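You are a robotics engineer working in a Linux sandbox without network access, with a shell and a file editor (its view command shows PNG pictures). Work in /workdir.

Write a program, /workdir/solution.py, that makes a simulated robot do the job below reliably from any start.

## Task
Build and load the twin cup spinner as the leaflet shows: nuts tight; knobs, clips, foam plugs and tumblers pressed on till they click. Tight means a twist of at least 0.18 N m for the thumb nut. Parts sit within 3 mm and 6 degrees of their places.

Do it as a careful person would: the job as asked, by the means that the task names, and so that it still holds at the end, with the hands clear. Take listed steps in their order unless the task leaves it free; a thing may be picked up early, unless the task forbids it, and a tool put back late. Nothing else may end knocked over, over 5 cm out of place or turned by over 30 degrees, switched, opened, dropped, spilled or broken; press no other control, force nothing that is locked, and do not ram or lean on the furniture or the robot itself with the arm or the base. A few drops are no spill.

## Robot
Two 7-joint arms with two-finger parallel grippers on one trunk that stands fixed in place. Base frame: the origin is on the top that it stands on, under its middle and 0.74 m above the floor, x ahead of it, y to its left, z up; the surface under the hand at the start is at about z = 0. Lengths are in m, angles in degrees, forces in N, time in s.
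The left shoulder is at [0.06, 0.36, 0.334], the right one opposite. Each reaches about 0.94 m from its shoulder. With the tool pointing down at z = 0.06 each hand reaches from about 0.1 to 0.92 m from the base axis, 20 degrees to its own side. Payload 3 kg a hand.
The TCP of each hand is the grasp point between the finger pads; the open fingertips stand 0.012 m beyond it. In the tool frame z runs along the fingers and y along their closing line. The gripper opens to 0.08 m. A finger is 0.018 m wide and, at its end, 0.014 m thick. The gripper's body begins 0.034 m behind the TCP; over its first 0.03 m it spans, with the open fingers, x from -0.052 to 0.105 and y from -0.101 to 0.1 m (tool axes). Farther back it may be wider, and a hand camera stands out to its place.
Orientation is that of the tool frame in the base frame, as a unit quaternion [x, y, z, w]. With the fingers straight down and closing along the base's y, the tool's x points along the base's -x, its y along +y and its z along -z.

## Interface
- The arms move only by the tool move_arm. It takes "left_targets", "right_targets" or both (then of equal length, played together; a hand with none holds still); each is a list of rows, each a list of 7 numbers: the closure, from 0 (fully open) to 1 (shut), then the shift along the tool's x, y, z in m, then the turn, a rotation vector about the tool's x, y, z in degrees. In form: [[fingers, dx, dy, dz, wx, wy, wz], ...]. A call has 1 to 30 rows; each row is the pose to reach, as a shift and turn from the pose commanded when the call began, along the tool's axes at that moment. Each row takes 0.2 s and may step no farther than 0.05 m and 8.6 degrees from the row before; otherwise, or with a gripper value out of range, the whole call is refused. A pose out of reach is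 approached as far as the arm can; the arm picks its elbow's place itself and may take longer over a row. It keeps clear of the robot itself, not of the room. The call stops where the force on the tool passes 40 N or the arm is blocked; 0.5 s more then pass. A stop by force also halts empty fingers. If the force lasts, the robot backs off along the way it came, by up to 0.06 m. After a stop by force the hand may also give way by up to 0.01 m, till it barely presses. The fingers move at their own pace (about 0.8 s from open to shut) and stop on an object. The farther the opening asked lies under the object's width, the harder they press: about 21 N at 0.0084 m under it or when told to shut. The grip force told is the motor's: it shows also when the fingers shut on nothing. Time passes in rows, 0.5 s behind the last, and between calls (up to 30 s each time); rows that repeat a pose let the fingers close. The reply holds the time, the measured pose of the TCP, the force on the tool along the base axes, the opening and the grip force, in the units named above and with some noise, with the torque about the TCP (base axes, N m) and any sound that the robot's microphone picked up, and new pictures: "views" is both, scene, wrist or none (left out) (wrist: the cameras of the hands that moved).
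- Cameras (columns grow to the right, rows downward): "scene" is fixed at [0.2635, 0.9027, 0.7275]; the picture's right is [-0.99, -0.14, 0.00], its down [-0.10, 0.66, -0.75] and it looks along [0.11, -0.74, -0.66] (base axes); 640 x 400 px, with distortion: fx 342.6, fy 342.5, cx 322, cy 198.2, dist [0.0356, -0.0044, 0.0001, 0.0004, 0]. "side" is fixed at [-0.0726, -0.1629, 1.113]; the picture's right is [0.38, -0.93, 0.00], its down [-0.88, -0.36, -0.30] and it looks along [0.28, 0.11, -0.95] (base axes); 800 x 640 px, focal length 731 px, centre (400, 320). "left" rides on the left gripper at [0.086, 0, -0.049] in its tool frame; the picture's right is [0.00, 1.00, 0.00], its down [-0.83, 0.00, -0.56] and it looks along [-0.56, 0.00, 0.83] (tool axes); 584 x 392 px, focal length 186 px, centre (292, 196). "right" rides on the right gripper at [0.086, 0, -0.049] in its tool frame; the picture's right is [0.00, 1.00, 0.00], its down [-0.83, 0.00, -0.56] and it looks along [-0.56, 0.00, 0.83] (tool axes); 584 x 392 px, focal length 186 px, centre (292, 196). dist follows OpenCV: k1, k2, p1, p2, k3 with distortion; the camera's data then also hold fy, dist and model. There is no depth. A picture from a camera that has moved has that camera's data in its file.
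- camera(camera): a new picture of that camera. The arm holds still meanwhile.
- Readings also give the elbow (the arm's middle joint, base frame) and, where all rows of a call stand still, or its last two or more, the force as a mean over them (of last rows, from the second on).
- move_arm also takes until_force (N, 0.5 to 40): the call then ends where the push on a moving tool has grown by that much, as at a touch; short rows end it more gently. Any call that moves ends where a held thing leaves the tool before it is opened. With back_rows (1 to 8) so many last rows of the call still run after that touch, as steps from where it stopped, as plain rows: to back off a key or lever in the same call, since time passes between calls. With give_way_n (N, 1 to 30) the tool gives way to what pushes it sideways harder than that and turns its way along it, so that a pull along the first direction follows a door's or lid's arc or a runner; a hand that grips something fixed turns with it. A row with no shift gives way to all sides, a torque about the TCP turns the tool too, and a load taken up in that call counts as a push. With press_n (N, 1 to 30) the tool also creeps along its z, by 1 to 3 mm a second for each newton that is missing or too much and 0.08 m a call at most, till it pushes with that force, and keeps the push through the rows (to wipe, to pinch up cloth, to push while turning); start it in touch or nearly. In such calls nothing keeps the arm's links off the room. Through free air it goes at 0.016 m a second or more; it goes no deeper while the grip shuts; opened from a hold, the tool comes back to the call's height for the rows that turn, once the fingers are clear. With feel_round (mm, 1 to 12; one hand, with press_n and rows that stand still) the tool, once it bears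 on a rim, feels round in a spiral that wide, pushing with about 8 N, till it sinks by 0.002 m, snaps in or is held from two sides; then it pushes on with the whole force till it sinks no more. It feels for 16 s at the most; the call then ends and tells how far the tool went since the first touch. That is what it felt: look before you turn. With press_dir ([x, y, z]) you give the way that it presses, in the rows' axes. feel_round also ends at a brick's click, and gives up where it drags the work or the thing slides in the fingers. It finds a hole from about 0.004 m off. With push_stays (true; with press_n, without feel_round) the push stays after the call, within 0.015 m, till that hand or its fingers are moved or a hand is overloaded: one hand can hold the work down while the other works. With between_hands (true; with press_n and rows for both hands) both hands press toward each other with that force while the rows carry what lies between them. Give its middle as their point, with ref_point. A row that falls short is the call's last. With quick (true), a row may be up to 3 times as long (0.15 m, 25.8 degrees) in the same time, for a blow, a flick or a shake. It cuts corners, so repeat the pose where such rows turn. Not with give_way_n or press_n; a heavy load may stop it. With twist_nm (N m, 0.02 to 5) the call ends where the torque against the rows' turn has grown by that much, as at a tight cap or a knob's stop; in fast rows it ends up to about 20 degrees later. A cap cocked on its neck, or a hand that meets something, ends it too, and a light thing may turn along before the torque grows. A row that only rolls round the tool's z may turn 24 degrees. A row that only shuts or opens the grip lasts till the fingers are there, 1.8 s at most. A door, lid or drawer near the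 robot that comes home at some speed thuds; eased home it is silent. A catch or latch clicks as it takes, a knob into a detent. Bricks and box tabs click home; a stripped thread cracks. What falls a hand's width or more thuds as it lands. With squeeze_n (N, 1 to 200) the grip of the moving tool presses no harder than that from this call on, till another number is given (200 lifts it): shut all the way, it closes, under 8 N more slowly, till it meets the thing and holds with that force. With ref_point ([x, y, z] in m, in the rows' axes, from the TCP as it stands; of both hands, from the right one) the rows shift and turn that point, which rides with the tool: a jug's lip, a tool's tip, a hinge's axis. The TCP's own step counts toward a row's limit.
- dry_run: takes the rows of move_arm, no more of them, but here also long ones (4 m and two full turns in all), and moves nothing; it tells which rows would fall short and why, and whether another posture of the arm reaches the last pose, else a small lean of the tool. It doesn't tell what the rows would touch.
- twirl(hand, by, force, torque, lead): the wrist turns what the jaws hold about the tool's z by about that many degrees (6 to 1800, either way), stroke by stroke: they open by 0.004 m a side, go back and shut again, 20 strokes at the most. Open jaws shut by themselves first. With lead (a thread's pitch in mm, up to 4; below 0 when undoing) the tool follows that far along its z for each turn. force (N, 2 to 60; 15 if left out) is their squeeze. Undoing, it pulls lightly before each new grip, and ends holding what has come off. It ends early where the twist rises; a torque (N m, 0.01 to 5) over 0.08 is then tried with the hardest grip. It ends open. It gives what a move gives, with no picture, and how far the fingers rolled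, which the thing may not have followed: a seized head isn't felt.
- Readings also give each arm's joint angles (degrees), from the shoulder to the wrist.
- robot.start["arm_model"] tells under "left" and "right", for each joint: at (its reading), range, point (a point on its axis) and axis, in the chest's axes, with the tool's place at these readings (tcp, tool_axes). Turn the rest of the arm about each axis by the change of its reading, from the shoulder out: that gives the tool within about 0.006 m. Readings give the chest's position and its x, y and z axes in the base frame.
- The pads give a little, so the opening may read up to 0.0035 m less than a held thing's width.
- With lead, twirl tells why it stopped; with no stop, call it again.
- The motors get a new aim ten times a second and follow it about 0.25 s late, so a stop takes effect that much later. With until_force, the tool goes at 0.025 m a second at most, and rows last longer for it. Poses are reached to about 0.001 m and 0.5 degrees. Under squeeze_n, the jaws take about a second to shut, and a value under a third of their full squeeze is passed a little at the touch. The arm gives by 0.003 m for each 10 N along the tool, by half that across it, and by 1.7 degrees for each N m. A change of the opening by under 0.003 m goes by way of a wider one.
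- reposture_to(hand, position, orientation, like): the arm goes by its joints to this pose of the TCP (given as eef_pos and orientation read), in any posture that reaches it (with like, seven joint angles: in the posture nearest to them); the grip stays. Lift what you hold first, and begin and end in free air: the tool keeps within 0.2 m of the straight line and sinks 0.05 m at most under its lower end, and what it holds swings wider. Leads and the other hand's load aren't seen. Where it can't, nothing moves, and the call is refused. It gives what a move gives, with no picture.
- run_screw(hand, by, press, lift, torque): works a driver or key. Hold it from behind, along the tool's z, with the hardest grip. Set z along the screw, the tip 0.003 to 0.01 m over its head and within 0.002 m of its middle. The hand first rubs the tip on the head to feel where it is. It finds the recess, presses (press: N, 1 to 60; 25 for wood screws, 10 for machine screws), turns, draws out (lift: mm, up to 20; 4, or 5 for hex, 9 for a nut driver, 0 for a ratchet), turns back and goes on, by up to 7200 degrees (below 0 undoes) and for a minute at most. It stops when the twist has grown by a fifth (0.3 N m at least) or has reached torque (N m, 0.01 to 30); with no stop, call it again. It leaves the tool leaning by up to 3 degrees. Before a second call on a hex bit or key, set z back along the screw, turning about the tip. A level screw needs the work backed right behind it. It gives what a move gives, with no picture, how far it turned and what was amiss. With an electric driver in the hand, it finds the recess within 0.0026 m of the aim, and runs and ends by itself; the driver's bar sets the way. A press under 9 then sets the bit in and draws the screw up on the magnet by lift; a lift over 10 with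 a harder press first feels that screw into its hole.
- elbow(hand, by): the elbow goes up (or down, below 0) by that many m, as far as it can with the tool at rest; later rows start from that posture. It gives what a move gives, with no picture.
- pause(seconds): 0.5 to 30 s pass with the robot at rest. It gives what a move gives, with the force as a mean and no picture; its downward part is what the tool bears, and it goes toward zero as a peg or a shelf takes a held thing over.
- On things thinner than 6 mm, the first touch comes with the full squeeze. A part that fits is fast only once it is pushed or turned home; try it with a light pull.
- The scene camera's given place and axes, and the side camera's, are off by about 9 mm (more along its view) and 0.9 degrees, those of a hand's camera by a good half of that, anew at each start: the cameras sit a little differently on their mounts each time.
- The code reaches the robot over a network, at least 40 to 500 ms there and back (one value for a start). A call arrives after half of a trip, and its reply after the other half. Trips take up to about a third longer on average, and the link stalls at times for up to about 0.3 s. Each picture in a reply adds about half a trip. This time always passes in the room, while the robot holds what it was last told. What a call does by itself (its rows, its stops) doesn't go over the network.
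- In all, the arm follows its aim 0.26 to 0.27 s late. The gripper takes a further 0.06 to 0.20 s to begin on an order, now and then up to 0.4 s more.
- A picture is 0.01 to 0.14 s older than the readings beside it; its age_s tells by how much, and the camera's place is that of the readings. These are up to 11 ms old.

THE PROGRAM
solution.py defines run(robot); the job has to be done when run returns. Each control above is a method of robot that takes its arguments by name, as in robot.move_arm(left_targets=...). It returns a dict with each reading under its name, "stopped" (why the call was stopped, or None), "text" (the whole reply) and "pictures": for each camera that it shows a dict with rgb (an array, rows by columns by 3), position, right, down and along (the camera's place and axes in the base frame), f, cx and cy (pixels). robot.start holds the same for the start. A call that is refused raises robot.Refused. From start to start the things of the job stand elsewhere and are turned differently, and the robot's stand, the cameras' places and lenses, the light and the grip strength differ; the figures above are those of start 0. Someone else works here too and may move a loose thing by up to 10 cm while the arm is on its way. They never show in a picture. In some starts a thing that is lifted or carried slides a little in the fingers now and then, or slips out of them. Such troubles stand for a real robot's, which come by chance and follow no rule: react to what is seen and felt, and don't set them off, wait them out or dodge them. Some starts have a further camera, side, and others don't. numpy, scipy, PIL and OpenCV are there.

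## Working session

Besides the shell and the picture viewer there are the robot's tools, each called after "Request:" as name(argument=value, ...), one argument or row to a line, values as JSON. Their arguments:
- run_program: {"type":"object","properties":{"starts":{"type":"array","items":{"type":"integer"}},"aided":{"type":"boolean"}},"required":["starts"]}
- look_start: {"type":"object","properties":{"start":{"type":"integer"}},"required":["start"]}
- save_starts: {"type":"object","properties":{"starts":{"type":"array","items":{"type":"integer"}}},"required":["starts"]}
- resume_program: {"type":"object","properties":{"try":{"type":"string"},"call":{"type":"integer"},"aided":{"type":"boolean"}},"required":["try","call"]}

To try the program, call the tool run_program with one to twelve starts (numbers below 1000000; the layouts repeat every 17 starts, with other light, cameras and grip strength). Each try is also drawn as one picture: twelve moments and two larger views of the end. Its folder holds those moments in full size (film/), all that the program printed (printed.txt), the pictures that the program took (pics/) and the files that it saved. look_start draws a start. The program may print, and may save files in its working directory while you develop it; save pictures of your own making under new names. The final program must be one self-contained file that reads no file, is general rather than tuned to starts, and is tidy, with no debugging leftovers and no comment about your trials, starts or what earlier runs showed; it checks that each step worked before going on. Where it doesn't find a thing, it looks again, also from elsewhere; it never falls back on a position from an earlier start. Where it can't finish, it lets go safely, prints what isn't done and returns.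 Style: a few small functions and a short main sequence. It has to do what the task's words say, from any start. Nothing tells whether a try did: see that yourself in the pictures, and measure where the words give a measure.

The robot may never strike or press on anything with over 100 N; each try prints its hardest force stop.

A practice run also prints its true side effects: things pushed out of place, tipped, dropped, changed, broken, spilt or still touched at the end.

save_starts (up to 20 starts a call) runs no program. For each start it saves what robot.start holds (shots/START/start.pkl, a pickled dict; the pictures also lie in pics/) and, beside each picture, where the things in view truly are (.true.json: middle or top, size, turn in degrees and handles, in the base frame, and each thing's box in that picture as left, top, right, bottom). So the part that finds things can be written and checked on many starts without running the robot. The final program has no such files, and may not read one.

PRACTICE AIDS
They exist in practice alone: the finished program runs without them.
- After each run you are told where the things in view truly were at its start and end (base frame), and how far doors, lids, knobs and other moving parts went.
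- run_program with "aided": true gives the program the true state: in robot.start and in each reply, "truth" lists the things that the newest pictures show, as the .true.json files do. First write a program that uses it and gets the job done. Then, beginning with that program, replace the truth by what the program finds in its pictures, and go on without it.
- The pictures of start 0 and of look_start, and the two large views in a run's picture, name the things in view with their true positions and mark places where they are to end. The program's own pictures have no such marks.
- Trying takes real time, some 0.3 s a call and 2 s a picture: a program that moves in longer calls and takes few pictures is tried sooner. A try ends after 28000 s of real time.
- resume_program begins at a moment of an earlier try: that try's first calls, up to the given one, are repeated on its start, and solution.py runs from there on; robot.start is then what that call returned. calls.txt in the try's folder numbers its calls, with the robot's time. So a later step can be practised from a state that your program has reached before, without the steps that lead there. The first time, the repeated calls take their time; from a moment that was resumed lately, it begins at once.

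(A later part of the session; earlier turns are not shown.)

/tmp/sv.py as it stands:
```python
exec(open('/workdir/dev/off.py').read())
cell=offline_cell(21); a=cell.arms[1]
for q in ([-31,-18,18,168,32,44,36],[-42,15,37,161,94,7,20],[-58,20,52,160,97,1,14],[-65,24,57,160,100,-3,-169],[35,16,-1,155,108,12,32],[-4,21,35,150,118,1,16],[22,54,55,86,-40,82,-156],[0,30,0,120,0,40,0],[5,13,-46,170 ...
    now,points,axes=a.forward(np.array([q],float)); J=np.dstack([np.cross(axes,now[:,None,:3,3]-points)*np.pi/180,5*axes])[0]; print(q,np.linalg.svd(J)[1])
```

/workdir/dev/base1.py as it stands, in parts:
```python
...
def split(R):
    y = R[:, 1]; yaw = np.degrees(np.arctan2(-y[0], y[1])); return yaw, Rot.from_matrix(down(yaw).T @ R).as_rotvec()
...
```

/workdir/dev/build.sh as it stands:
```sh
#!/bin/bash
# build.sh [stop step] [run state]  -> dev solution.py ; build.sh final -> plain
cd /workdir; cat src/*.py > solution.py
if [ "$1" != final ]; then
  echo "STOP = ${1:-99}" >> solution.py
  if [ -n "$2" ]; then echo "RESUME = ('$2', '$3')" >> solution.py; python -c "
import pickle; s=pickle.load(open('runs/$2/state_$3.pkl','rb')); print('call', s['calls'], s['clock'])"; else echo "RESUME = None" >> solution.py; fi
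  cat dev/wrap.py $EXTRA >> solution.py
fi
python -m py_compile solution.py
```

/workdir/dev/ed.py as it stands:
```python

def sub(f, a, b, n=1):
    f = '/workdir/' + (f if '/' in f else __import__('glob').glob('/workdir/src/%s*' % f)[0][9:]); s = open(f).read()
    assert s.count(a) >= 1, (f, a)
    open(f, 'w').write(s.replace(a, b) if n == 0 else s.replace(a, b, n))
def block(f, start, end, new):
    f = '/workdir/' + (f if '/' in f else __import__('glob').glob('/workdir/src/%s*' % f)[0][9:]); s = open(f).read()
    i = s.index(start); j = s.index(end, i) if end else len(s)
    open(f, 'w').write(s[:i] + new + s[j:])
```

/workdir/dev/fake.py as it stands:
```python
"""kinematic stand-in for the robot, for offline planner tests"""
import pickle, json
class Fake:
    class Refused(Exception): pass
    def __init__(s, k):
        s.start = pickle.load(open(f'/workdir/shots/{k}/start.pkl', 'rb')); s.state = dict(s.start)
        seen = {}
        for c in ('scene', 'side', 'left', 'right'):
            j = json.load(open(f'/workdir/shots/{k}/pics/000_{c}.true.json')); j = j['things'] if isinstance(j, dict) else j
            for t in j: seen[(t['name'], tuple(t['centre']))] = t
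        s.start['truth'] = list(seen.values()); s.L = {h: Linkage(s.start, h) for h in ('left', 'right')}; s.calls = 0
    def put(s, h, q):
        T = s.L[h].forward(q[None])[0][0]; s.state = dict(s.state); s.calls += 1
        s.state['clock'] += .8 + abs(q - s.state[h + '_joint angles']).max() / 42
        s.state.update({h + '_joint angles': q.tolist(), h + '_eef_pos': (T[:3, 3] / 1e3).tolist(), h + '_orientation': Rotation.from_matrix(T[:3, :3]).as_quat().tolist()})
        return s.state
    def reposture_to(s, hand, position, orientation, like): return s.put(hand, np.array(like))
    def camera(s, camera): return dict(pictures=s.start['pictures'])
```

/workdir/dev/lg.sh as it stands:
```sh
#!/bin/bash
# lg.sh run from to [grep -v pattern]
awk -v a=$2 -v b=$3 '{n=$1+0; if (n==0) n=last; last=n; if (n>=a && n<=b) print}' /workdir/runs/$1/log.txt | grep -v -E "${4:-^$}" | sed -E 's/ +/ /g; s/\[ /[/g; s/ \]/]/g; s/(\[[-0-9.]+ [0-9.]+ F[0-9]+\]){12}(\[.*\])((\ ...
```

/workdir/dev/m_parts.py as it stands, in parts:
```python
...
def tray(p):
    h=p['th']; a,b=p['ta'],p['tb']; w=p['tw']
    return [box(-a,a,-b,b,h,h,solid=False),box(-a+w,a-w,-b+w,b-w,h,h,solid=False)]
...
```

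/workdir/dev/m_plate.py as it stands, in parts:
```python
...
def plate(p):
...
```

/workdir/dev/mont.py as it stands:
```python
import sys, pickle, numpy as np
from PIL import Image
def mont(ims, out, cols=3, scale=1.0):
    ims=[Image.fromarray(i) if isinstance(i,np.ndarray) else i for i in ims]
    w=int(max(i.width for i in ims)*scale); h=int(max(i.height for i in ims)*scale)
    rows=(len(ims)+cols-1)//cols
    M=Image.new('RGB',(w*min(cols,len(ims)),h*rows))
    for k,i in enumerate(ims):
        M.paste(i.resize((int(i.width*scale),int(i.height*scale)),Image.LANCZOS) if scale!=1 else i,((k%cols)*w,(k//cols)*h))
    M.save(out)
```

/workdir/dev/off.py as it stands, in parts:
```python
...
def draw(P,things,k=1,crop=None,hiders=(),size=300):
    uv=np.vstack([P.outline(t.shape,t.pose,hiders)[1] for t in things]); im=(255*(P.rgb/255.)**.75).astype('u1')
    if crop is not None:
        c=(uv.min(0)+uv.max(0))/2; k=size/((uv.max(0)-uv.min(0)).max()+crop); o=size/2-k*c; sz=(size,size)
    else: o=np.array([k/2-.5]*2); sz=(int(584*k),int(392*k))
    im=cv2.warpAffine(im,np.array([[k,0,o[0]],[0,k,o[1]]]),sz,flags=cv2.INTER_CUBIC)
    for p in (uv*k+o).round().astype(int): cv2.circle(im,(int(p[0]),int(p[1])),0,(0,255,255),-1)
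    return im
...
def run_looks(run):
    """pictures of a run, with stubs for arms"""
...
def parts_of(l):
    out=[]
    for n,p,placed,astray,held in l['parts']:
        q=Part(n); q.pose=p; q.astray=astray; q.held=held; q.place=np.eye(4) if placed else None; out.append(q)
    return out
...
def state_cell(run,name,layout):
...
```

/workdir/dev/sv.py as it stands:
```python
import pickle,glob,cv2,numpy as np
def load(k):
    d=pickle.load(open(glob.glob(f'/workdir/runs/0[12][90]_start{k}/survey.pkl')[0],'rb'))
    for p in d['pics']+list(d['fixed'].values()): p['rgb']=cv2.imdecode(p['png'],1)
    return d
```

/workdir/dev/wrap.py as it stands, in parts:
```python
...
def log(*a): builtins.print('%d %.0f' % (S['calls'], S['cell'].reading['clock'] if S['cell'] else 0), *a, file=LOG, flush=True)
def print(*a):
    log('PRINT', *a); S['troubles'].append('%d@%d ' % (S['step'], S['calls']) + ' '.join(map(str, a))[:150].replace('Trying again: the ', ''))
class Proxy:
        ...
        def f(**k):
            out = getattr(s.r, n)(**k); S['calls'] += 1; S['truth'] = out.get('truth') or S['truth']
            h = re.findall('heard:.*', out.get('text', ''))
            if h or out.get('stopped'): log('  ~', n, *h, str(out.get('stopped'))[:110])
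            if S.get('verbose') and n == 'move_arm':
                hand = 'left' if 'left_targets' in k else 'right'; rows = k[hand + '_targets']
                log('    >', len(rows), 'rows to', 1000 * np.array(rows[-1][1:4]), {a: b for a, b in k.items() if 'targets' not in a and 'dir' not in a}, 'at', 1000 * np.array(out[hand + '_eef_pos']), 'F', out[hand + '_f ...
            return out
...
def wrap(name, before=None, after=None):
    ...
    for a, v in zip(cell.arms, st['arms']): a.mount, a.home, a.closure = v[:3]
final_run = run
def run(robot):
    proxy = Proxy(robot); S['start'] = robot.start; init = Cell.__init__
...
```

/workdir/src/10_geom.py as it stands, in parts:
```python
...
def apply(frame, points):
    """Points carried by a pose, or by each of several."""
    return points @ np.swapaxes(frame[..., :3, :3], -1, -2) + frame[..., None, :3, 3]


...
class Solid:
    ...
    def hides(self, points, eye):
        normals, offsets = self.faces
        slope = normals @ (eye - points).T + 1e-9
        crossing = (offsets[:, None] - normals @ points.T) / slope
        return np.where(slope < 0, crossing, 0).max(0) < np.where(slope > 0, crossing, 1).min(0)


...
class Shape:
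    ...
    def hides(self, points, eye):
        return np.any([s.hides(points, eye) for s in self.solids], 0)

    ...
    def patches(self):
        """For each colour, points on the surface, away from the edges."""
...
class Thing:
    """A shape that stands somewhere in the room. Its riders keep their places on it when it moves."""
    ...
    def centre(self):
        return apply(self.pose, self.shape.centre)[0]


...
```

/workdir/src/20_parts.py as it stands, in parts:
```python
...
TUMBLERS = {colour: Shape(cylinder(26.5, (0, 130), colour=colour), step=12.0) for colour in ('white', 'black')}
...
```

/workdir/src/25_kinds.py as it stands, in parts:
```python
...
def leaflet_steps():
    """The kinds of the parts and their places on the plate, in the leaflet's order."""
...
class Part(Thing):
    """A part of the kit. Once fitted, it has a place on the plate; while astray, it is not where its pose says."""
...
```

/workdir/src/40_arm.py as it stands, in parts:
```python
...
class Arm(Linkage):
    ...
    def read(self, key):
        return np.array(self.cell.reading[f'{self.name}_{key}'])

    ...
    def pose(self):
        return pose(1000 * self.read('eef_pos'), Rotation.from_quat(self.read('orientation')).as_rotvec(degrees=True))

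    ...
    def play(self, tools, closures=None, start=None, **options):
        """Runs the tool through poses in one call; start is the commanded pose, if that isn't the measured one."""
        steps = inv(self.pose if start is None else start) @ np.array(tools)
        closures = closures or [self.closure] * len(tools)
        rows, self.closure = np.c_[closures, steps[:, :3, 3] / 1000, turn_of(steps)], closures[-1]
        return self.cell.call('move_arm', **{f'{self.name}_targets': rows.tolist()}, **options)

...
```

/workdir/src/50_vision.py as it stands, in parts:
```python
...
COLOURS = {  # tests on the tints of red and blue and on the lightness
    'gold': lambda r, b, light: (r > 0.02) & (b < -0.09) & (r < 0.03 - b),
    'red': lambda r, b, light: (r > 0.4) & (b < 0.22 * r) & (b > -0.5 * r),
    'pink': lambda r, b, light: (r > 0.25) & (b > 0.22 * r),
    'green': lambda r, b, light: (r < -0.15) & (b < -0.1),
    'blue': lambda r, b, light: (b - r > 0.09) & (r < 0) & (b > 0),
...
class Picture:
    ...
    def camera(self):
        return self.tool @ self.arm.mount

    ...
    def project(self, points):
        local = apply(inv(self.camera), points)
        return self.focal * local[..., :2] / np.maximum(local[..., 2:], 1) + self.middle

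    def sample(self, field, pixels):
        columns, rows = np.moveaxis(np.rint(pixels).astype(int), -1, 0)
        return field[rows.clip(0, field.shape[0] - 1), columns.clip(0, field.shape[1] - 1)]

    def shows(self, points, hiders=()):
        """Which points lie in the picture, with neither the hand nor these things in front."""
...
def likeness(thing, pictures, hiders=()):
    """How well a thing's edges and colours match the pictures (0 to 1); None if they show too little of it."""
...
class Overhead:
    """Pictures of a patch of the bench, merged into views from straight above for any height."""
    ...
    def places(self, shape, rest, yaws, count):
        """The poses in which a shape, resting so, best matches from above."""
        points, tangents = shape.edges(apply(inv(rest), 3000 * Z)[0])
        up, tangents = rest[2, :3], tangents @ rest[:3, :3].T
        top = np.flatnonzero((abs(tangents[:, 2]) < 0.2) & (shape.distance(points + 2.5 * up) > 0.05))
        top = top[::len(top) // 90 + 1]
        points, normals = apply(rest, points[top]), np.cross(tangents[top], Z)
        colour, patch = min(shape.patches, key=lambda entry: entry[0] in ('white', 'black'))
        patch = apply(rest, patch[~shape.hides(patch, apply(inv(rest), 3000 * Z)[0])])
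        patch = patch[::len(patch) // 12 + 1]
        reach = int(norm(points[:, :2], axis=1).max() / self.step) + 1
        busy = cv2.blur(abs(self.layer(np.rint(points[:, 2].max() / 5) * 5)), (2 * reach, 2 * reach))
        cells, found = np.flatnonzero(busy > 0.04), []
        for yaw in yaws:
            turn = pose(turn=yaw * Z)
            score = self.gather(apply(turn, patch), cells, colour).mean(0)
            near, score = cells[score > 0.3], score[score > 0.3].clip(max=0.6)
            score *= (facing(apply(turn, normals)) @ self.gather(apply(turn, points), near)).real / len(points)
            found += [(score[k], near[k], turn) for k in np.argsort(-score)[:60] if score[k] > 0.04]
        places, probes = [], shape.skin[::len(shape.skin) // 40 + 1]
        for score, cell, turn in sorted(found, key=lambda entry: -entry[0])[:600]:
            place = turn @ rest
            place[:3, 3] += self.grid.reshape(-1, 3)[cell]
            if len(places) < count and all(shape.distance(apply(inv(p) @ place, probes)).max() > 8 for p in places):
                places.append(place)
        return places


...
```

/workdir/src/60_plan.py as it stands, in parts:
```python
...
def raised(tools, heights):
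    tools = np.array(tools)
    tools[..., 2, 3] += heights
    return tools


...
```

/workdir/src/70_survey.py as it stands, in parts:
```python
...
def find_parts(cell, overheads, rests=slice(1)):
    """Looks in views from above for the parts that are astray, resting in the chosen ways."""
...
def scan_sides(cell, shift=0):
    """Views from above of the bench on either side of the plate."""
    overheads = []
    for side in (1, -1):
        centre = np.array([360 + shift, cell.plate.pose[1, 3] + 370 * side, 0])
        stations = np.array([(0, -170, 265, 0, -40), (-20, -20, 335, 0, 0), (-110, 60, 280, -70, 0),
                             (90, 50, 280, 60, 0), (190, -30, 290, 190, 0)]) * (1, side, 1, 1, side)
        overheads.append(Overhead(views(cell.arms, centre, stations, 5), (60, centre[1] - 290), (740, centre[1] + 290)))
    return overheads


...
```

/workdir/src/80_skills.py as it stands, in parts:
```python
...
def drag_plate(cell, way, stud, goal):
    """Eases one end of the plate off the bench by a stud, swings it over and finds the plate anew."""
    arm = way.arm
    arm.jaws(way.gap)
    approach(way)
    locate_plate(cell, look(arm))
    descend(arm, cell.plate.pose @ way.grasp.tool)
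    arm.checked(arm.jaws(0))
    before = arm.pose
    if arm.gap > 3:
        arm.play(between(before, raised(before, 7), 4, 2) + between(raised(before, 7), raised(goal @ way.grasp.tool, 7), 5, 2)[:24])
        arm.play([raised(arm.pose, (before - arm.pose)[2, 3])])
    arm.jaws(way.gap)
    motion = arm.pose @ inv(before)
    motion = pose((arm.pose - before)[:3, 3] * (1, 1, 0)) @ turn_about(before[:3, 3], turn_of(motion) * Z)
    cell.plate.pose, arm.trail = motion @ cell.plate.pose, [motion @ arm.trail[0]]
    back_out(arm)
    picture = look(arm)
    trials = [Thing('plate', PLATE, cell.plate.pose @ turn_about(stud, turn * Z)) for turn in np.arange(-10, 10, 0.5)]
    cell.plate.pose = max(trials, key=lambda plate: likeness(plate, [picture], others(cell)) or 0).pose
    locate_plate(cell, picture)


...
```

Request:
run_program(
  starts=[34,35,36,39,42,48],
  aided=true,
)

```text
start 34: the program ran to its end; ended at 167 s after 78 calls; force stops 1, the hardest at 40 N; side effects: none; picture: runs/033_start34/film.png
truly, at the start (base frame, m): spinner base plate middle [0.29, 0.096, 0.01], turned -97.0 degrees; support bridge middle [0.272, 0.49, 0.021], turned -97.0 degrees; spinner motor middle [0.209, 0.377, 0.048], turned -98.0 degrees; bearing saddle middle [0.471, 0.437, 0.015], turned -81.0 degrees; drip tray middle [0.165, -0.223, 0.008], turned -94.0 degrees; pink collar arm middle [0.411, -0.25, 0.027], turned 178.0 degrees; spinner motor middle [0.323, 0.382, 0.048], turned -73.0 degrees; bearing saddle middle [0.549, 0.404, 0.015], turned -91.0 degrees; drip tray middle [0.3, -0.225, 0.008], turned -77.0 degrees; green collar arm middle [0.469, -0.252, 0.027], turned -2.0 degrees; speed knob middle [0.395, 0.336, 0.009],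 turned -102.0 degrees; keeper clip middle [0.492, 0.333, 0.027], turned -70.0 degrees; pink foam plug middle [0.248, -0.354, 0.064], turned -84.0 degrees; black skinny tumbler middle [0.343, -0.444, 0.065], turned -110.0 degrees; speed knob middle [0.392, 0.429, 0.009], turned -91.0 degrees; keeper clip middle [0.477, 0.392, 0.027], turned -84.0 degrees
truly, at the end (base frame, m): spinner base plate middle [0.308, 0.126, 0.01], turned -98.0 degrees; support bridge middle [0.272, 0.49, 0.021], turned -97.0 degrees; spinner motor middle [0.209, 0.377, 0.048], turned -98.0 degrees; bearing saddle middle [0.471, 0.437, 0.015], turned -81.0 degrees; drip tray middle [0.165, -0.223, 0.008], turned -94.0 degrees; pink collar arm middle [0.411, -0.25, 0.027], turned 178.0 degrees; spinner motor middle [0.323, 0.382, 0.048], turned -73.0 degrees; bearing saddle middle [0.549, 0.404, 0.015], turned -91.0 degrees; drip tray middle [0.3, -0.225, 0.008], turned -77.0 degrees; green collar arm middle [0.469, -0.252, 0.027], turned -2.0 degrees; speed knob middle [0.395, 0.336, 0.009], turned -102.0 degrees; keeper clip middle [0.492, 0.333, 0.027], turned -70.0 degrees; pink foam plug middle [0.248, -0.354, 0.064], turned -84.0 degrees; black skinny tumbler middle [0.343, -0.444, 0.065], turned -110.0 degrees; speed knob middle [0.392, 0.429, 0.009], turned -91.0 degrees; keeper clip middle [0.477, 0.392, 0.027], turned -84.0 degrees
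step 1 cpu 37 MB 328 |

start 35: the program ran to its end; ended at 164 s after 81 calls; force stops 0; side effects: none; picture: runs/033_start35/film.png
truly, at the start (base frame, m): spinner base plate middle [0.288, 0.081, 0.01], turned -76.0 degrees; support bridge middle [0.31, 0.501, 0.021], turned -86.0 degrees; spinner motor middle [0.218, 0.377, 0.048], turned -62.0 degrees; bearing saddle middle [0.469, 0.437, 0.015], turned -106.0 degrees; drip tray middle [0.183, -0.233, 0.008], turned -109.0 degrees; pink collar arm middle [0.446, -0.23, 0.027], turned -178.0 degrees; spinner motor middle [0.321, 0.4, 0.048], turned -89.0 degrees; bearing saddle middle [0.485, 0.504, 0.015], turned -115.0 degrees; drip tray middle [0.325, -0.227, 0.008], turned -80.0 degrees; green collar arm middle [0.504, -0.228, 0.027], turned 2.0 degrees; speed knob middle [0.482, 0.2, 0.009], turned -110.0 degrees; keeper clip middle [0.483, 0.313, 0.027], turned -87.0 degrees; pink foam plug middle [0.247, -0.373, 0.064], turned -128.0 degrees; black skinny tumbler middle [0.333, -0.444, 0.065], turned -108.0 degrees; speed knob middle [0.4, 0.394, 0.009], turned -102.0 degrees; keeper clip middle [0.513, 0.379, 0.027], turned -129.0 degrees
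truly, at the end (base frame, m): spinner base plate middle [0.328, 0.079, 0.01], turned -89.0 degrees; support bridge middle [0.31, 0.501, 0.021], turned -86.0 degrees; spinner motor middle [0.218, 0.377, 0.048], turned -62.0 degrees; bearing saddle middle [0.469, 0.437, 0.015], turned -106.0 degrees; drip tray middle [0.183, -0.233, 0.008], turned -109.0 degrees; pink collar arm middle [0.446, -0.23, 0.027], turned -178.0 degrees; spinner motor middle [0.321, 0.4, 0.048], turned -89.0 degrees; bearing saddle middle [0.485, 0.504, 0.015], turned -115.0 degrees; drip tray middle [0.325, -0.227, 0.008], turned -80.0 degrees; green collar arm middle [0.504, -0.228, 0.027], turned 2.0 degrees; speed knob middle [0.482, 0.2, 0.009], turned -110.0 degrees; keeper clip middle [0.483, 0.313, 0.027], turned -87.0 degrees; pink foam plug middle [0.247, -0.373, 0.064], turned -128.0 degrees; black skinny tumbler middle [0.333, -0.444, 0.065], turned -108.0 degrees; speed knob middle [0.4, 0.394, 0.009], turned -102.0 degrees; keeper clip middle [0.513, 0.379, 0.027], turned -129.0 degrees
step 1 cpu 33 MB 301 |

start 36: the program ran to its end; ended at 133 s after 66 calls; force stops 0; side effects: none; picture: runs/033_start36/film.png
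truly, at the start (base frame, m): spinner base plate middle [0.354, -0.407, 0.01], turned -90.0 degrees; support bridge middle [0.193, 0.001, 0.021], turned -91.0 degrees; spinner motor middle [0.18, -0.185, 0.048], turned -68.0 degrees; bearing saddle middle [0.505, -0.021, 0.015], turned -94.0 degrees; drip tray middle [0.122, -0.699, 0.008], turned -77.0 degrees; pink collar arm middle [0.451, -0.744, 0.027], turned 176.0 degrees; spinner motor middle [0.353, -0.127, 0.048], turned -86.0 degrees; bearing saddle middle [0.486, 0.035, 0.015], turned -93.0 degrees; drip tray middle [0.265, -0.72, 0.008], turned -75.0 degrees; green collar arm middle [0.509, -0.748, 0.027], turned -4.0 degrees; speed knob middle [0.291, -0.129, 0.009], turned -58.0 degrees; keeper clip middle [0.511, -0.165, 0.027], turned -99.0 degrees; pink foam plug middle [0.166, -0.826, 0.064], turned -65.0 degrees; black skinny tumbler middle [0.224, -0.938, 0.065], turned -120.0 degrees; speed knob middle [0.425, -0.124, 0.009], turned -114.0 degrees; keeper clip middle [0.597, -0.148, 0.027], turned -74.0 degrees
truly, at the end (base frame, m): spinner base plate middle [0.344, -0.405, 0.01], turned -87.0 degrees; support bridge middle [0.193, 0.001, 0.021], turned -91.0 degrees; spinner motor middle [0.18, -0.185, 0.048], turned -68.0 degrees; bearing saddle middle [0.505, -0.021, 0.015], turned -94.0 degrees; drip tray middle [0.122, -0.699, 0.008], turned -77.0 degrees; pink collar arm middle [0.451, -0.744, 0.027], turned 176.0 degrees; spinner motor middle [0.353, -0.127, 0.048], turned -86.0 degrees; bearing saddle middle [0.486, 0.035, 0.015], turned -93.0 degrees; drip tray middle [0.265, -0.72, 0.008], turned -75.0 degrees; green collar arm middle [0.509, -0.748, 0.027], turned -4.0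 degrees; speed knob middle [0.291, -0.129, 0.009], turned -58.0 degrees; keeper clip middle [0.511, -0.165, 0.027], turned -99.0 degrees; pink foam plug middle [0.166, -0.826, 0.064], turned -65.0 degrees; black skinny tumbler middle [0.224, -0.938, 0.065], turned -120.0 degrees; speed knob middle [0.425, -0.124, 0.009], turned -114.0 degrees; keeper clip middle [0.597, -0.148, 0.027], turned -74.0 degrees
step 1 cpu 33 MB 345 |

start 39: the program ran to its end; ended at 165 s after 89 calls; force stops 0; side effects: none; picture: runs/033_start39/film.png
truly, at the start (base frame, m): spinner base plate middle [0.348, -0.414, 0.01], turned -76.0 degrees; support bridge middle [0.285, -0.008, 0.021], turned -80.0 degrees; spinner motor middle [0.184, -0.116, 0.048], turned -100.0 degrees; bearing saddle middle [0.428, -0.039, 0.015], turned -93.0 degrees; drip tray middle [0.146, -0.671, 0.008], turned -82.0 degrees; pink collar arm middle [0.413, -0.744, 0.027], turned 176.0 degrees; spinner motor middle [0.346, -0.119, 0.048], turned -93.0 degrees; bearing saddle middle [0.544, 0.03, 0.015], turned -91.0 degrees; drip tray middle [0.256, -0.715, 0.008], turned -109.0 degrees; green collar arm middle [0.471, -0.748, 0.027], turned -4.0 degrees; speed knob middle [0.438, -0.17, 0.009], turned -89.0 degrees; keeper clip middle [0.527, -0.166, 0.027], turned -61.0 degrees; pink foam plug middle [0.168, -0.873, 0.064], turned -57.0 degrees; black skinny tumbler middle [0.435, -0.974, 0.065], turned -112.0 degrees; speed knob middle [0.412, -0.099, 0.009], turned -78.0 degrees; keeper clip middle [0.514, -0.09, 0.027], turned -103.0 degrees
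truly, at the end (base frame, m): spinner base plate middle [0.348, -0.381, 0.01], turned -81.0 degrees; support bridge middle [0.285, -0.008, 0.021], turned -80.0 degrees; spinner motor middle [0.184, -0.116, 0.048], turned -100.0 degrees; bearing saddle middle [0.428, -0.039, 0.015], turned -93.0 degrees; drip tray middle [0.146, -0.671, 0.008], turned -82.0 degrees; pink collar arm middle [0.413, -0.744, 0.027], turned 176.0 degrees; spinner motor middle [0.346, -0.119, 0.048], turned -93.0 degrees; bearing saddle middle [0.544, 0.03, 0.015], turned -91.0 degrees; drip tray middle [0.256, -0.715, 0.008], turned -109.0 degrees; green collar arm middle [0.471, -0.748, 0.027], turned -4.0 degrees; speed knob middle [0.438, -0.17, 0.009], turned -89.0 degrees; keeper clip middle [0.527, -0.166, 0.027], turned -61.0 degrees; pink foam plug middle [0.168, -0.873, 0.064], turned -57.0 degrees; black skinny tumbler middle [0.435, -0.974, 0.065], turned -112.0 degrees; speed knob middle [0.412, -0.099, 0.009], turned -78.0 degrees; keeper clip middle [0.514, -0.09, 0.027], turned -103.0 degrees
step 1 cpu 37 MB 367 |

start 42: the program ran to its end; ended at 152 s after 75 calls; force stops 0; side effects: none; picture: runs/033_start42/film.png
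truly, at the start (base frame, m): spinner base plate middle [0.365, -0.32, 0.01], turned -98.0 degrees; support bridge middle [0.308, 0.109, 0.021], turned -91.0 degrees; spinner motor middle [0.184, 0.006, 0.048], turned -90.0 degrees; bearing saddle middle [0.548, 0.013, 0.015], turned -102.0 degrees; pink collar arm middle [0.449, -0.631, 0.027], turned -180.0 degrees; spinner motor middle [0.334, -0.014, 0.048], turned -100.0 degrees; bearing saddle middle [0.457, 0.152, 0.015], turned -125.0 degrees; drip tray middle [0.357, -0.612, 0.008], turned -77.0 degrees; green collar arm middle [0.507, -0.63, 0.027], turned 0.0 degrees; speed knob middle [0.415, -0.049, 0.009], turned -87.0 degrees; keeper clip middle [0.485, -0.057, 0.027], turned -109.0 degrees; pink foam plug middle [0.24, -0.759, 0.064], turned -65.0 degrees; black skinny tumbler middle [0.391, -0.872, 0.065], turned -124.0 degrees; speed knob middle [0.401, 0.025, 0.009], turned -84.0 degrees; keeper clip middle [0.478, 0.009, 0.027], turned -77.0 degrees; green foam plug middle [0.364, -0.743, 0.064], turned -86.0 degrees
truly, at the end (base frame, m): spinner base plate middle [0.365, -0.32, 0.01], turned -98.0 degrees; support bridge middle [0.308, 0.109, 0.021], turned -91.0 degrees; spinner motor middle [0.184, 0.006, 0.048], turned -90.0 degrees; bearing saddle middle [0.548, 0.013, 0.015], turned -102.0 degrees; drip tray middle [0.155, -0.617, 0.008], turned -83.0 degrees; pink collar arm middle [0.449, -0.631, 0.027], turned -180.0 degrees; spinner motor middle [0.334, -0.014, 0.048], turned -100.0 degrees; bearing saddle middle [0.457, 0.152, 0.015], turned -125.0 degrees; drip tray middle [0.357, -0.612, 0.008], turned -77.0 degrees; green collar arm middle [0.507, -0.63, 0.027], turned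 0.0 degrees; speed knob middle [0.415, -0.049, 0.009], turned -87.0 degrees; keeper clip middle [0.485, -0.057, 0.027], turned -109.0 degrees; pink foam plug middle [0.24, -0.759, 0.064], turned -65.0 degrees; black skinny tumbler middle [0.391, -0.872, 0.065], turned -124.0 degrees; speed knob middle [0.401, 0.025, 0.009], turned -84.0 degrees; keeper clip middle [0.478, 0.009, 0.027], turned -77.0 degrees
step 0 cpu 38 MB 369 | 0@74 Stopped: not found: black tumbler. Not done: motor, motor, bridge, nut, nut, nut, knob, knob, saddle, saddle, tray, tray, green arm, pink arm, clip, c

start 48: the program ran to its end; ended at 167 s after 74 calls; force stops 0; side effects: none; picture: runs/033_start48/film.png
truly, at the start (base frame, m): spinner base plate middle [0.291, -0.273, 0.01], turned -78.0 degrees; support bridge middle [0.237, 0.158, 0.021], turned -94.0 degrees; spinner motor middle [0.147, 0.047, 0.048], turned -75.0 degrees; bearing saddle middle [0.53, 0.009, 0.015], turned -91.0 degrees; drip tray middle [0.18, -0.59, 0.008], turned -85.0 degrees; pink collar arm middle [0.382, -0.581, 0.027], turned 177.0 degrees; spinner motor middle [0.276, 0.028, 0.048], turned -75.0 degrees; bearing saddle middle [0.489, 0.178, 0.015], turned -78.0 degrees; drip tray middle [0.273, -0.584, 0.008], turned -101.0 degrees; green collar arm middle [0.441, -0.584, 0.027], turned -3.0 degrees; speed knob middle [0.398, -0.016, 0.009], turned -86.0 degrees; keeper clip middle [0.45, -0.017, 0.027], turned -101.0 degrees; pink foam plug middle [0.116, -0.726, 0.064], turned -94.0 degrees; black skinny tumbler middle [0.256, -0.813, 0.065], turned -112.0 degrees; speed knob middle [0.353, -0.015, 0.009], turned -105.0 degrees; keeper clip middle [0.432, 0.066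, 0.027], turned -74.0 degrees
truly, at the end (base frame, m): spinner base plate middle [0.309, -0.263, 0.01], turned -83.0 degrees; support bridge middle [0.237, 0.158, 0.021], turned -94.0 degrees; spinner motor middle [0.147, 0.047, 0.048], turned -75.0 degrees; bearing saddle middle [0.53, 0.009, 0.015], turned -91.0 degrees; drip tray middle [0.18, -0.59, 0.008], turned -85.0 degrees; pink collar arm middle [0.382, -0.581, 0.027], turned 177.0 degrees; spinner motor middle [0.276, 0.028, 0.048], turned -75.0 degrees; bearing saddle middle [0.489, 0.178, 0.015], turned -78.0 degrees; drip tray middle [0.273, -0.584, 0.008], turned -101.0 degrees; green collar arm middle [0.441, -0.584, 0.027], turned -3.0 degrees; speed knob middle [0.398, -0.016, 0.009], turned -86.0 degrees; keeper clip middle [0.45, -0.017, 0.027], turned -101.0 degrees; pink foam plug middle [0.116, -0.726, 0.064], turned -94.0 degrees; black skinny tumbler middle [0.256, -0.813, 0.065], turned -112.0 degrees; speed knob middle [0.353, -0.015, 0.009], turned -105.0 degrees; keeper clip middle [0.432, 0.066, 0.027], turned -74.0 degrees
step 1 cpu 36 MB 344 |
```

```bash
cd /workdir; for s in 34 35 36 39 48; do echo "-- $s"; W=200 dev/lg.sh 033_start$s 45 100 '^$|<|walls'; done; echo; cut -c1-600 runs/033_start42/log.txt | tr '\n' ' ' | sed -E 's/[0-9]+ [0-9]+ </</g'
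```

```text
-- 34
56 101 == step 0 make_room cpu 31
56 101 drag plate left cost 8 tilt 15 gap 22 width 6 at [-170. 60. 23.] [19.4 18.4 0.0/-2.4]
61 132 plate [0.1 -0.4 0.0/0.0] fit [0.2 -0.8 -0.2/0.0] found 0.77 true[-0.4 -0.2 0.0]
64 139 ~ move_arm stopped in row 8 (left hand): the held thing left the tool; the commanded pose is now the measured one
68 147 plate [-3.2 -6.6 0.0/3.5] fit [-3.2 -6.6 -0.6/3.5] found 0.61 true[-1.3 -4.9 0.0]
68 147 drag plate left cost 1 tilt 15 gap 22 width 6 at [-170. 60. 23.] [12.2 17.3 0.0/-0.8]
71 152 plate [-0.9 -4.9 0.0/0.1] fit [-0.9 -4.9 0.1/0.1] found 0.75 true[-0.4 0.1 0.0]
75 162 ~ move_arm stopped in row 1 (left hand): the force on the tool passed its limit at 40 N (the readings are from after the 
78 166 plate [-1.9 -0.8 0.0/0.7] fit [-1.9 -0.8 -0.3/0.7] found 0.79 true[-0.6 0.5 0.0]
78 166 == step 1 install motor cpu 37
-- 35
55 100 == step 0 make_room cpu 28
55 100 drag plate left cost 36 tilt 30 gap 22 width 6 at [-170. 60. 25.] [36.7 -15.0 0.0/-9.8]
58 124 plate [0.1 -0.1 0.0/-0.1] fit [0.3 -0.2 -0.2/-0.1] found 0.82 true[-0.4 0.3 0.0]
66 140 plate [-0.2 -0.2 0.0/-0.0] fit [-0.4 -0.4 0.0/-0.0] found 0.80 true[-0.2 0.7 0.0]
66 140 drag plate right cost -2 tilt 0 gap 22 width 6 at [-170. -60. 23.] [3.8 15.8 0.0/-2.5]
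72 150 plate [-0.1 0.2 0.0/0.0] fit [-0.2 0.4 -0.6/0.1] found 0.76 true[-0.1 0.5 0.0]
80 164 plate [0.4 -0.5 0.0/0.1] fit [0.9 -1.0 -0.4/0.2] found 0.75 true[-0.2 0.6 0.0]
80 164 == step 1 install motor cpu 33
-- 36
52 86 == step 0 make_room cpu 30
52 86 drag plate left cost 14 tilt 0 gap 22 width 6 at [-170. -60. 23.] [-14.5 3.7 0.0/3.2]
58 118 plate [0.5 0.4 0.0/0.0] fit [1.1 0.8 -0.6/0.1] found 0.71 true[-0.6 0.4 0.0]
66 132 plate [0.3 -0.3 0.0/-0.4] fit [0.6 -0.7 -0.3/-0.7] found 0.73 true[0.3 -0.6 0.0]
66 132 == step 1 install motor cpu 33
-- 39
75 133 == step 0 make_room cpu 34
75 133 drag plate left cost -1 tilt 15 gap 22 width 6 at [-170. -60. 23.] [1.0 32.8 0.0/-4.9]
81 149 plate [0.1 -0.1 0.0/-0.0] fit [0.2 -0.2 0.1/-0.1] found 0.80 true[0.1 -0.7 0.0]
89 165 plate [-0.5 -0.1 0.0/-0.2] fit [-0.9 -0.2 -0.2/-0.4] found 0.80 true[-0.7 -0.9 0.0]
89 165 == step 1 install motor cpu 37
-- 48
59 113 == step 0 make_room cpu 33
59 113 drag plate left cost -1 tilt 30 gap 22 width 6 at [-170. 60. 25.] [20.2 10.2 0.0/-4.8]
66 150 plate [-0.2 -0.2 0.0/-0.0] fit [-0.5 -0.4 -0.1/-0.0] found 0.74 true[0.2 0.3 0.0]
74 167 plate [-0.6 -0.0 0.0/-0.3] fit [-1.1 -0.1 0.1/-0.5] found 0.74 true[-0.5 0.3 0.0]
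74 167 == step 1 install motor cpu 36

< 0.72> 7 10 plate [ 365. -326.] [ -0.   -0.  -97.5] true[0.0 6.0 0.0] 7 10 walls 741.0 -922.0 9 15 walls 727.0 -930.0 31 62 calibrated 6 [ 364.8 -320.7    0. ] [ -0.   -0.  -97.7] true[0.2 0.7 0.0] [-3.2 -3.8 -2.6 -0.7  0.5  0.2] [ 6.7  1.6 -8.4 -0.3 -0.2  0.1] < 0.74> 52 92 walls 733.0 -931.0 <motor 0.63 0.61> <bridge 0.56> <nut 0.80 0.80 0.77> <clip 0.82 0.77> <knob 0.93 0.93> <saddle 0.47 0.39> <green plug 0.82> <pink plug 0.82> <tray 0.76 0.74> <green arm 0.51> <pink arm 0.57> <white tumbler 0.77> 74 145 walls 735.0 -931.0 74 145 PRINT Stopped: not found: black tumbler. Not done: motor, motor, bridge, nut, nut, nut, knob, knob, saddle, saddle, tray, tray, green arm, pink arm, clip, clip, green plug, pink plug, white tumbler, black tumbler 
```

```bash
cd /workdir; export OMP_NUM_THREADS=1; cat > /tmp/b1.py <<'EOF'
exec(open('/workdir/dev/off.py').read())
P,arms,L=run_looks('033_start42'); print(list(L))
ims=[]
for c in list(L):
    p=P[c]; t=Thing('t',TUMBLERS['black'],pose((391,-872,0)))
    if p.shows(t.centre[None])[0] and norm(p.tool[:3,3]-t.centre)<450:
        s0=likeness(t,[p]); ims.append(draw(p,[t],crop=80,size=300)); pts=apply(t.pose,t.shape.patches[0][1]); pts=pts[~t.shape.hides(t.shape.patches[0][1],apply(inv(t.pose),p.camera[:3,3])[0])]
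        print(c,s0,np.median(p.sample(p.tints,p.project(pts)),0),np.median(p.sample(p.rgb,p.project(pts)),0))
mont(ims,'/workdir/v/a.png',5)
EOF
python /tmp/b1.py
```

```text
[3, 7, 9, 15, 18, 21, 26, 28, 31, 33, 35, 37, 39, 41, 44, 46, 48, 50, 52, 55, 57, 59, 61, 63, 66, 68, 70, 72, 74]
44 0.41241807106190337 [-0.03 -0.01 -0.68] [41. 79. 47.]
48 0.9744186390926012 [-0.    0.01 -0.8 ] [40.5 39.5 37. ]
50 0.955289831579198 [-0.    0.01 -0.67] [49. 47. 44.]
52 0.9256536139673192 [-0.01  0.02 -0.52] [53. 54. 52.]
66 0.28533296416313997 [-0.04 -0.01 -0.66] [42. 84. 47.]
68 0.9313670892637046 [-0.   -0.01 -0.97] [36.5 36.  34. ]
72 0.952667525506786 [-0.    0.   -0.94] [31. 29. 27.]
74 0.9443331164288769 [-0.01 -0.   -0.58] [46. 47. 47.]
```

View /workdir/v/a.png

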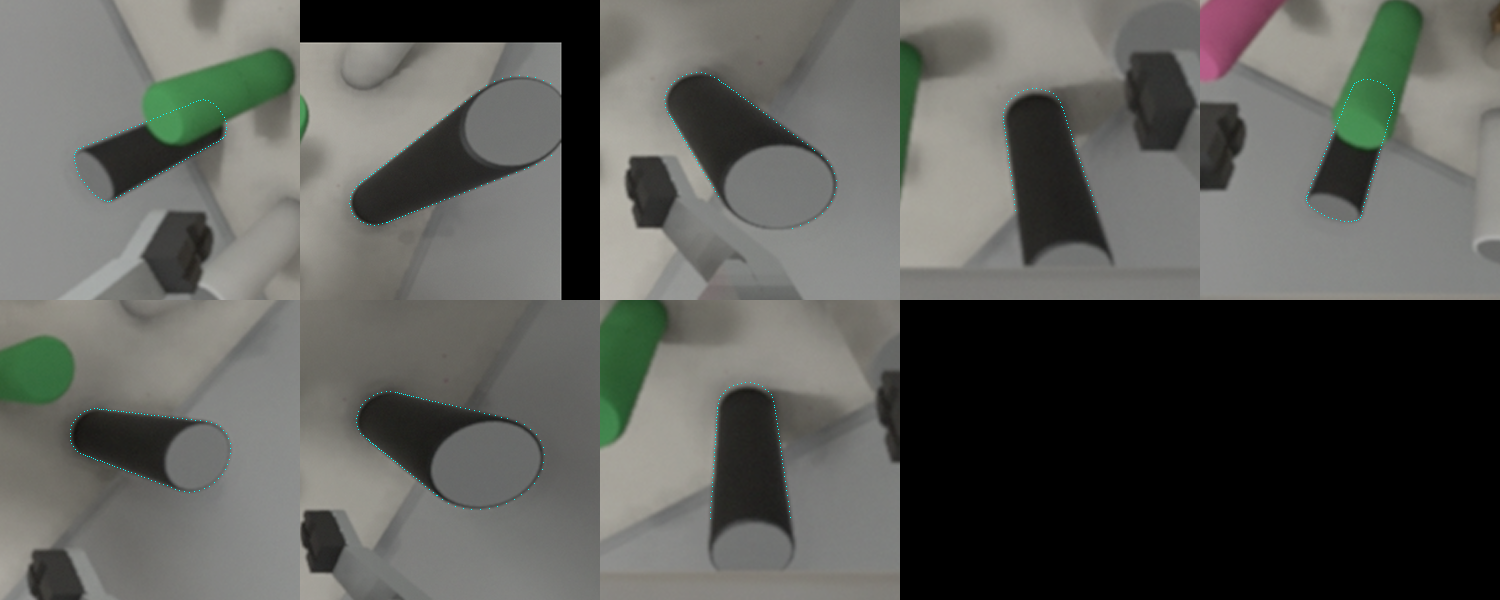

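```bash
cd /workdir; export OMP_NUM_THREADS=1; cat > /tmp/e1.py <<'EOF'
exec(open('dev/ed.py').read())
sub('50', """        patch = apply(rest, patch[~shape.hides(patch, apply(inv(rest), 3000 * Z)[0])])
        patch = patch[::len(patch) // 12 + 1]
""", """        patch = apply(rest, patch[:14])
""")
sub('80', "        arm.play([raised(arm.pose, (before - arm.pose)[2, 3])])\n", "        arm.play([raised(arm.pose, -7)], until_force=8)\n")
EOF
python /tmp/e1.py
cat > dev/det.py <<'EOF'
"""det.py runs... : repeat the survey's detection on a run's pictures"""
exec(open('/workdir/dev/off.py').read())
for run in sys.argv[1:]:
    P,arms,L=run_looks(run); log=open(f'/workdir/runs/{run}/log.txt').read()
    c0=int(re.search(r'(\d+) \d+ calibrated',log)[1]); calls=[c for c in L if c>c0][:10]; l=L[calls[-1]]
    cell=state_cell('029_start21','00',int(run.split('start')[1])%17); cell.plate.pose=l['plate']; cell.room={}
    cell.parts=[Part(n) for n,_ in leaflet_steps()]; y=l['plate'][1,3]; t0=time.process_time()
    ov=[Overhead([P[c] for c in cs],(60,y+370*s-290),(740,y+370*s+290)) for cs,s in((calls[:5],1),(calls[5:],-1))]
    S=[]; _s=search
    def search(*a,**k): o=_s(*a,**k); S.extend(t.score for t in o); return o
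    find_parts(cell,ov+[Overhead([P[c] for c in L if c<=c0][-6:],(60,y-200),(740,y+200))]); search=_s
    last=[c for c in L if c>=calls[-1]][1:2]; ref=parts_of(L[last[0]]) if last else []
    err=[(p.name,round(min(norm(p.centre-q.centre) for q in ref if q.name==p.name and q.pose is not None),1)) for p in cell.parts if not p.astray and any(q.name==p.name and q.pose is not None for q in ref)]
    print(run,'%.0fs'%(time.process_time()-t0),'missing',[p.name for p in cell.parts if p.astray],'off',[e for e in err if e[1]>1],len(S),flush=True)
EOF
(python dev/det.py 033_start42 033_start34 033_start35 029_start21 029_start26 > /tmp/o1 2>&1 &  python dev/det.py 033_start36 033_start39 033_start48 029_start27 029_start33; wait; cat /tmp/o1)
```

```text
033_start36 16s missing [] off [('tray', np.float64(2.7))] 20
033_start39 20s missing ['tray'] off [] 19
033_start48 22s missing [] off [] 20
029_start27 25s missing ['tray'] off [] 19
029_start33 25s missing [] off [] 20
033_start42 16s missing [] off [('white tumbler', np.float64(153.1))] 20
033_start34 22s missing [] off [('tray', np.float64(1.1))] 20
033_start35 21s missing [] off [] 20
029_start21 24s missing [] off [] 20
029_start26 25s missing [] off [] 20
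```

```bash
cd /workdir; export OMP_NUM_THREADS=1; cat > /tmp/b1.py <<'EOF'
exec(open('/workdir/dev/off.py').read())
ims=[]
for run in ('033_start39','029_start27'):
    P,arms,L=run_looks(run); log=open(f'/workdir/runs/{run}/log.txt').read(); c0=int(re.search(r'(\d+) \d+ calibrated',log)[1]); calls=[c for c in L if c>c0][5:10]
    print(re.findall('<tray.*',log)); last=[c for c in L if c>80][0]
    t=min([q for q in parts_of(L[last]) if q.name=='tray'],key=lambda q:q.centre[0]); print(t.centre)
    for c in calls:
        p=P[c]
        try: ims.append(draw(p,[t],crop=80,size=300))
        except Exception: continue
        pts=apply(t.pose,t.shape.patches[0][1]); T=p.sample(p.tints,p.project(pts))
        print(c,likeness(t,[p]),np.median(T,0),COLOURS['blue'](*T.T).mean().round(2))
mont(ims,'/workdir/v/a.png',5)
EOF
python /tmp/b1.py
```

```text
['<tray 0.85>', '<tray 0.83>']
[ 145.87 -670.96    8.  ]
44 0.8284250294555406 [-0.08  0.05  0.07] 0.55
46 0.607729037820213 [-0.09  0.1   0.06] 0.73
48 0.749503290125949 [-0.1   0.1  -0.13] 0.95
50 0.7430481402557381 [-0.1   0.11  0.04] 0.97
['<tray 0.81>', '<tray 0.82>']
[ 131.84 -653.35    8.  ]
45 0.9082079215479247 [-0.1   0.1  -0.16] 0.96
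47 0.7377332306284858 [-0.09  0.1   0.03] 0.86
49 0.6938619660059702 [-0.09  0.1  -0.04] 0.94
51 0.9282386122612054 [-0.09  0.07 -0.22] 0.79
```

View /workdir/v/a.png

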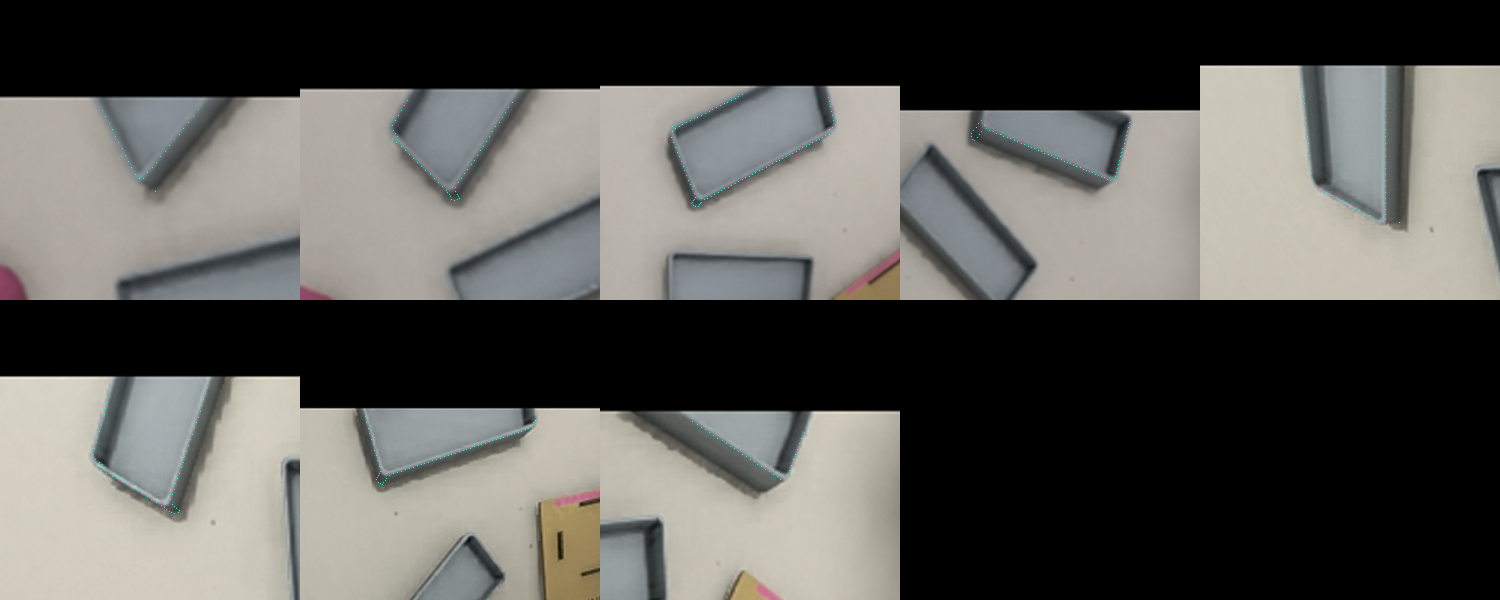

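```bash
cd /workdir; free -m; cat > /tmp/e1.py <<'EOF'
exec(open('dev/ed.py').read())
sub('70', """(-110, 60, 280, -70, 0),
                             (90, 50, 280, 60, 0), (190, -30, 290, 190, 0)])""", """(-130, 30, 290, -140, 0),
                             (90, 50, 280, 60, 0), (190, -30, 290, 190, 0), (-90, 60, 280, -70, 0)])""")
sub('70', "(60, centre[1] - 290), (740, centre[1] + 290)", "(40, centre[1] - 290), (740, centre[1] + 290)")
sub('dev/wrap.py', "final_run = run\n", """import fcntl, ctypes, gc
def gated(f):
    def g(*a):
        for k in itertools.cycle(range(4)):
            lock = open('/tmp/slot%d' % k, 'w')
            try: fcntl.flock(lock, fcntl.LOCK_EX | fcntl.LOCK_NB); break
            except OSError: lock.close(); __import__('select').select([], [], [], 0.3)
        try: return f(*a)
        finally: gc.collect(); ctypes.CDLL('libc.so.6').malloc_trim(0); lock.close()
    return g
survey, seek = gated(survey), gated(seek)
final_run = run
""")
EOF
python /tmp/e1.py; dev/build.sh 99; (for i in $(seq 1 200); do free -m | awk '/Mem/{print $3}'; sleep 20; done > /tmp/mem.log 2>&1 &)
```

```text
               total        used        free      shared  buff/cache   available
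Mem:            3987         356        3456          13         397        3630
Swap:              0           0           0
```

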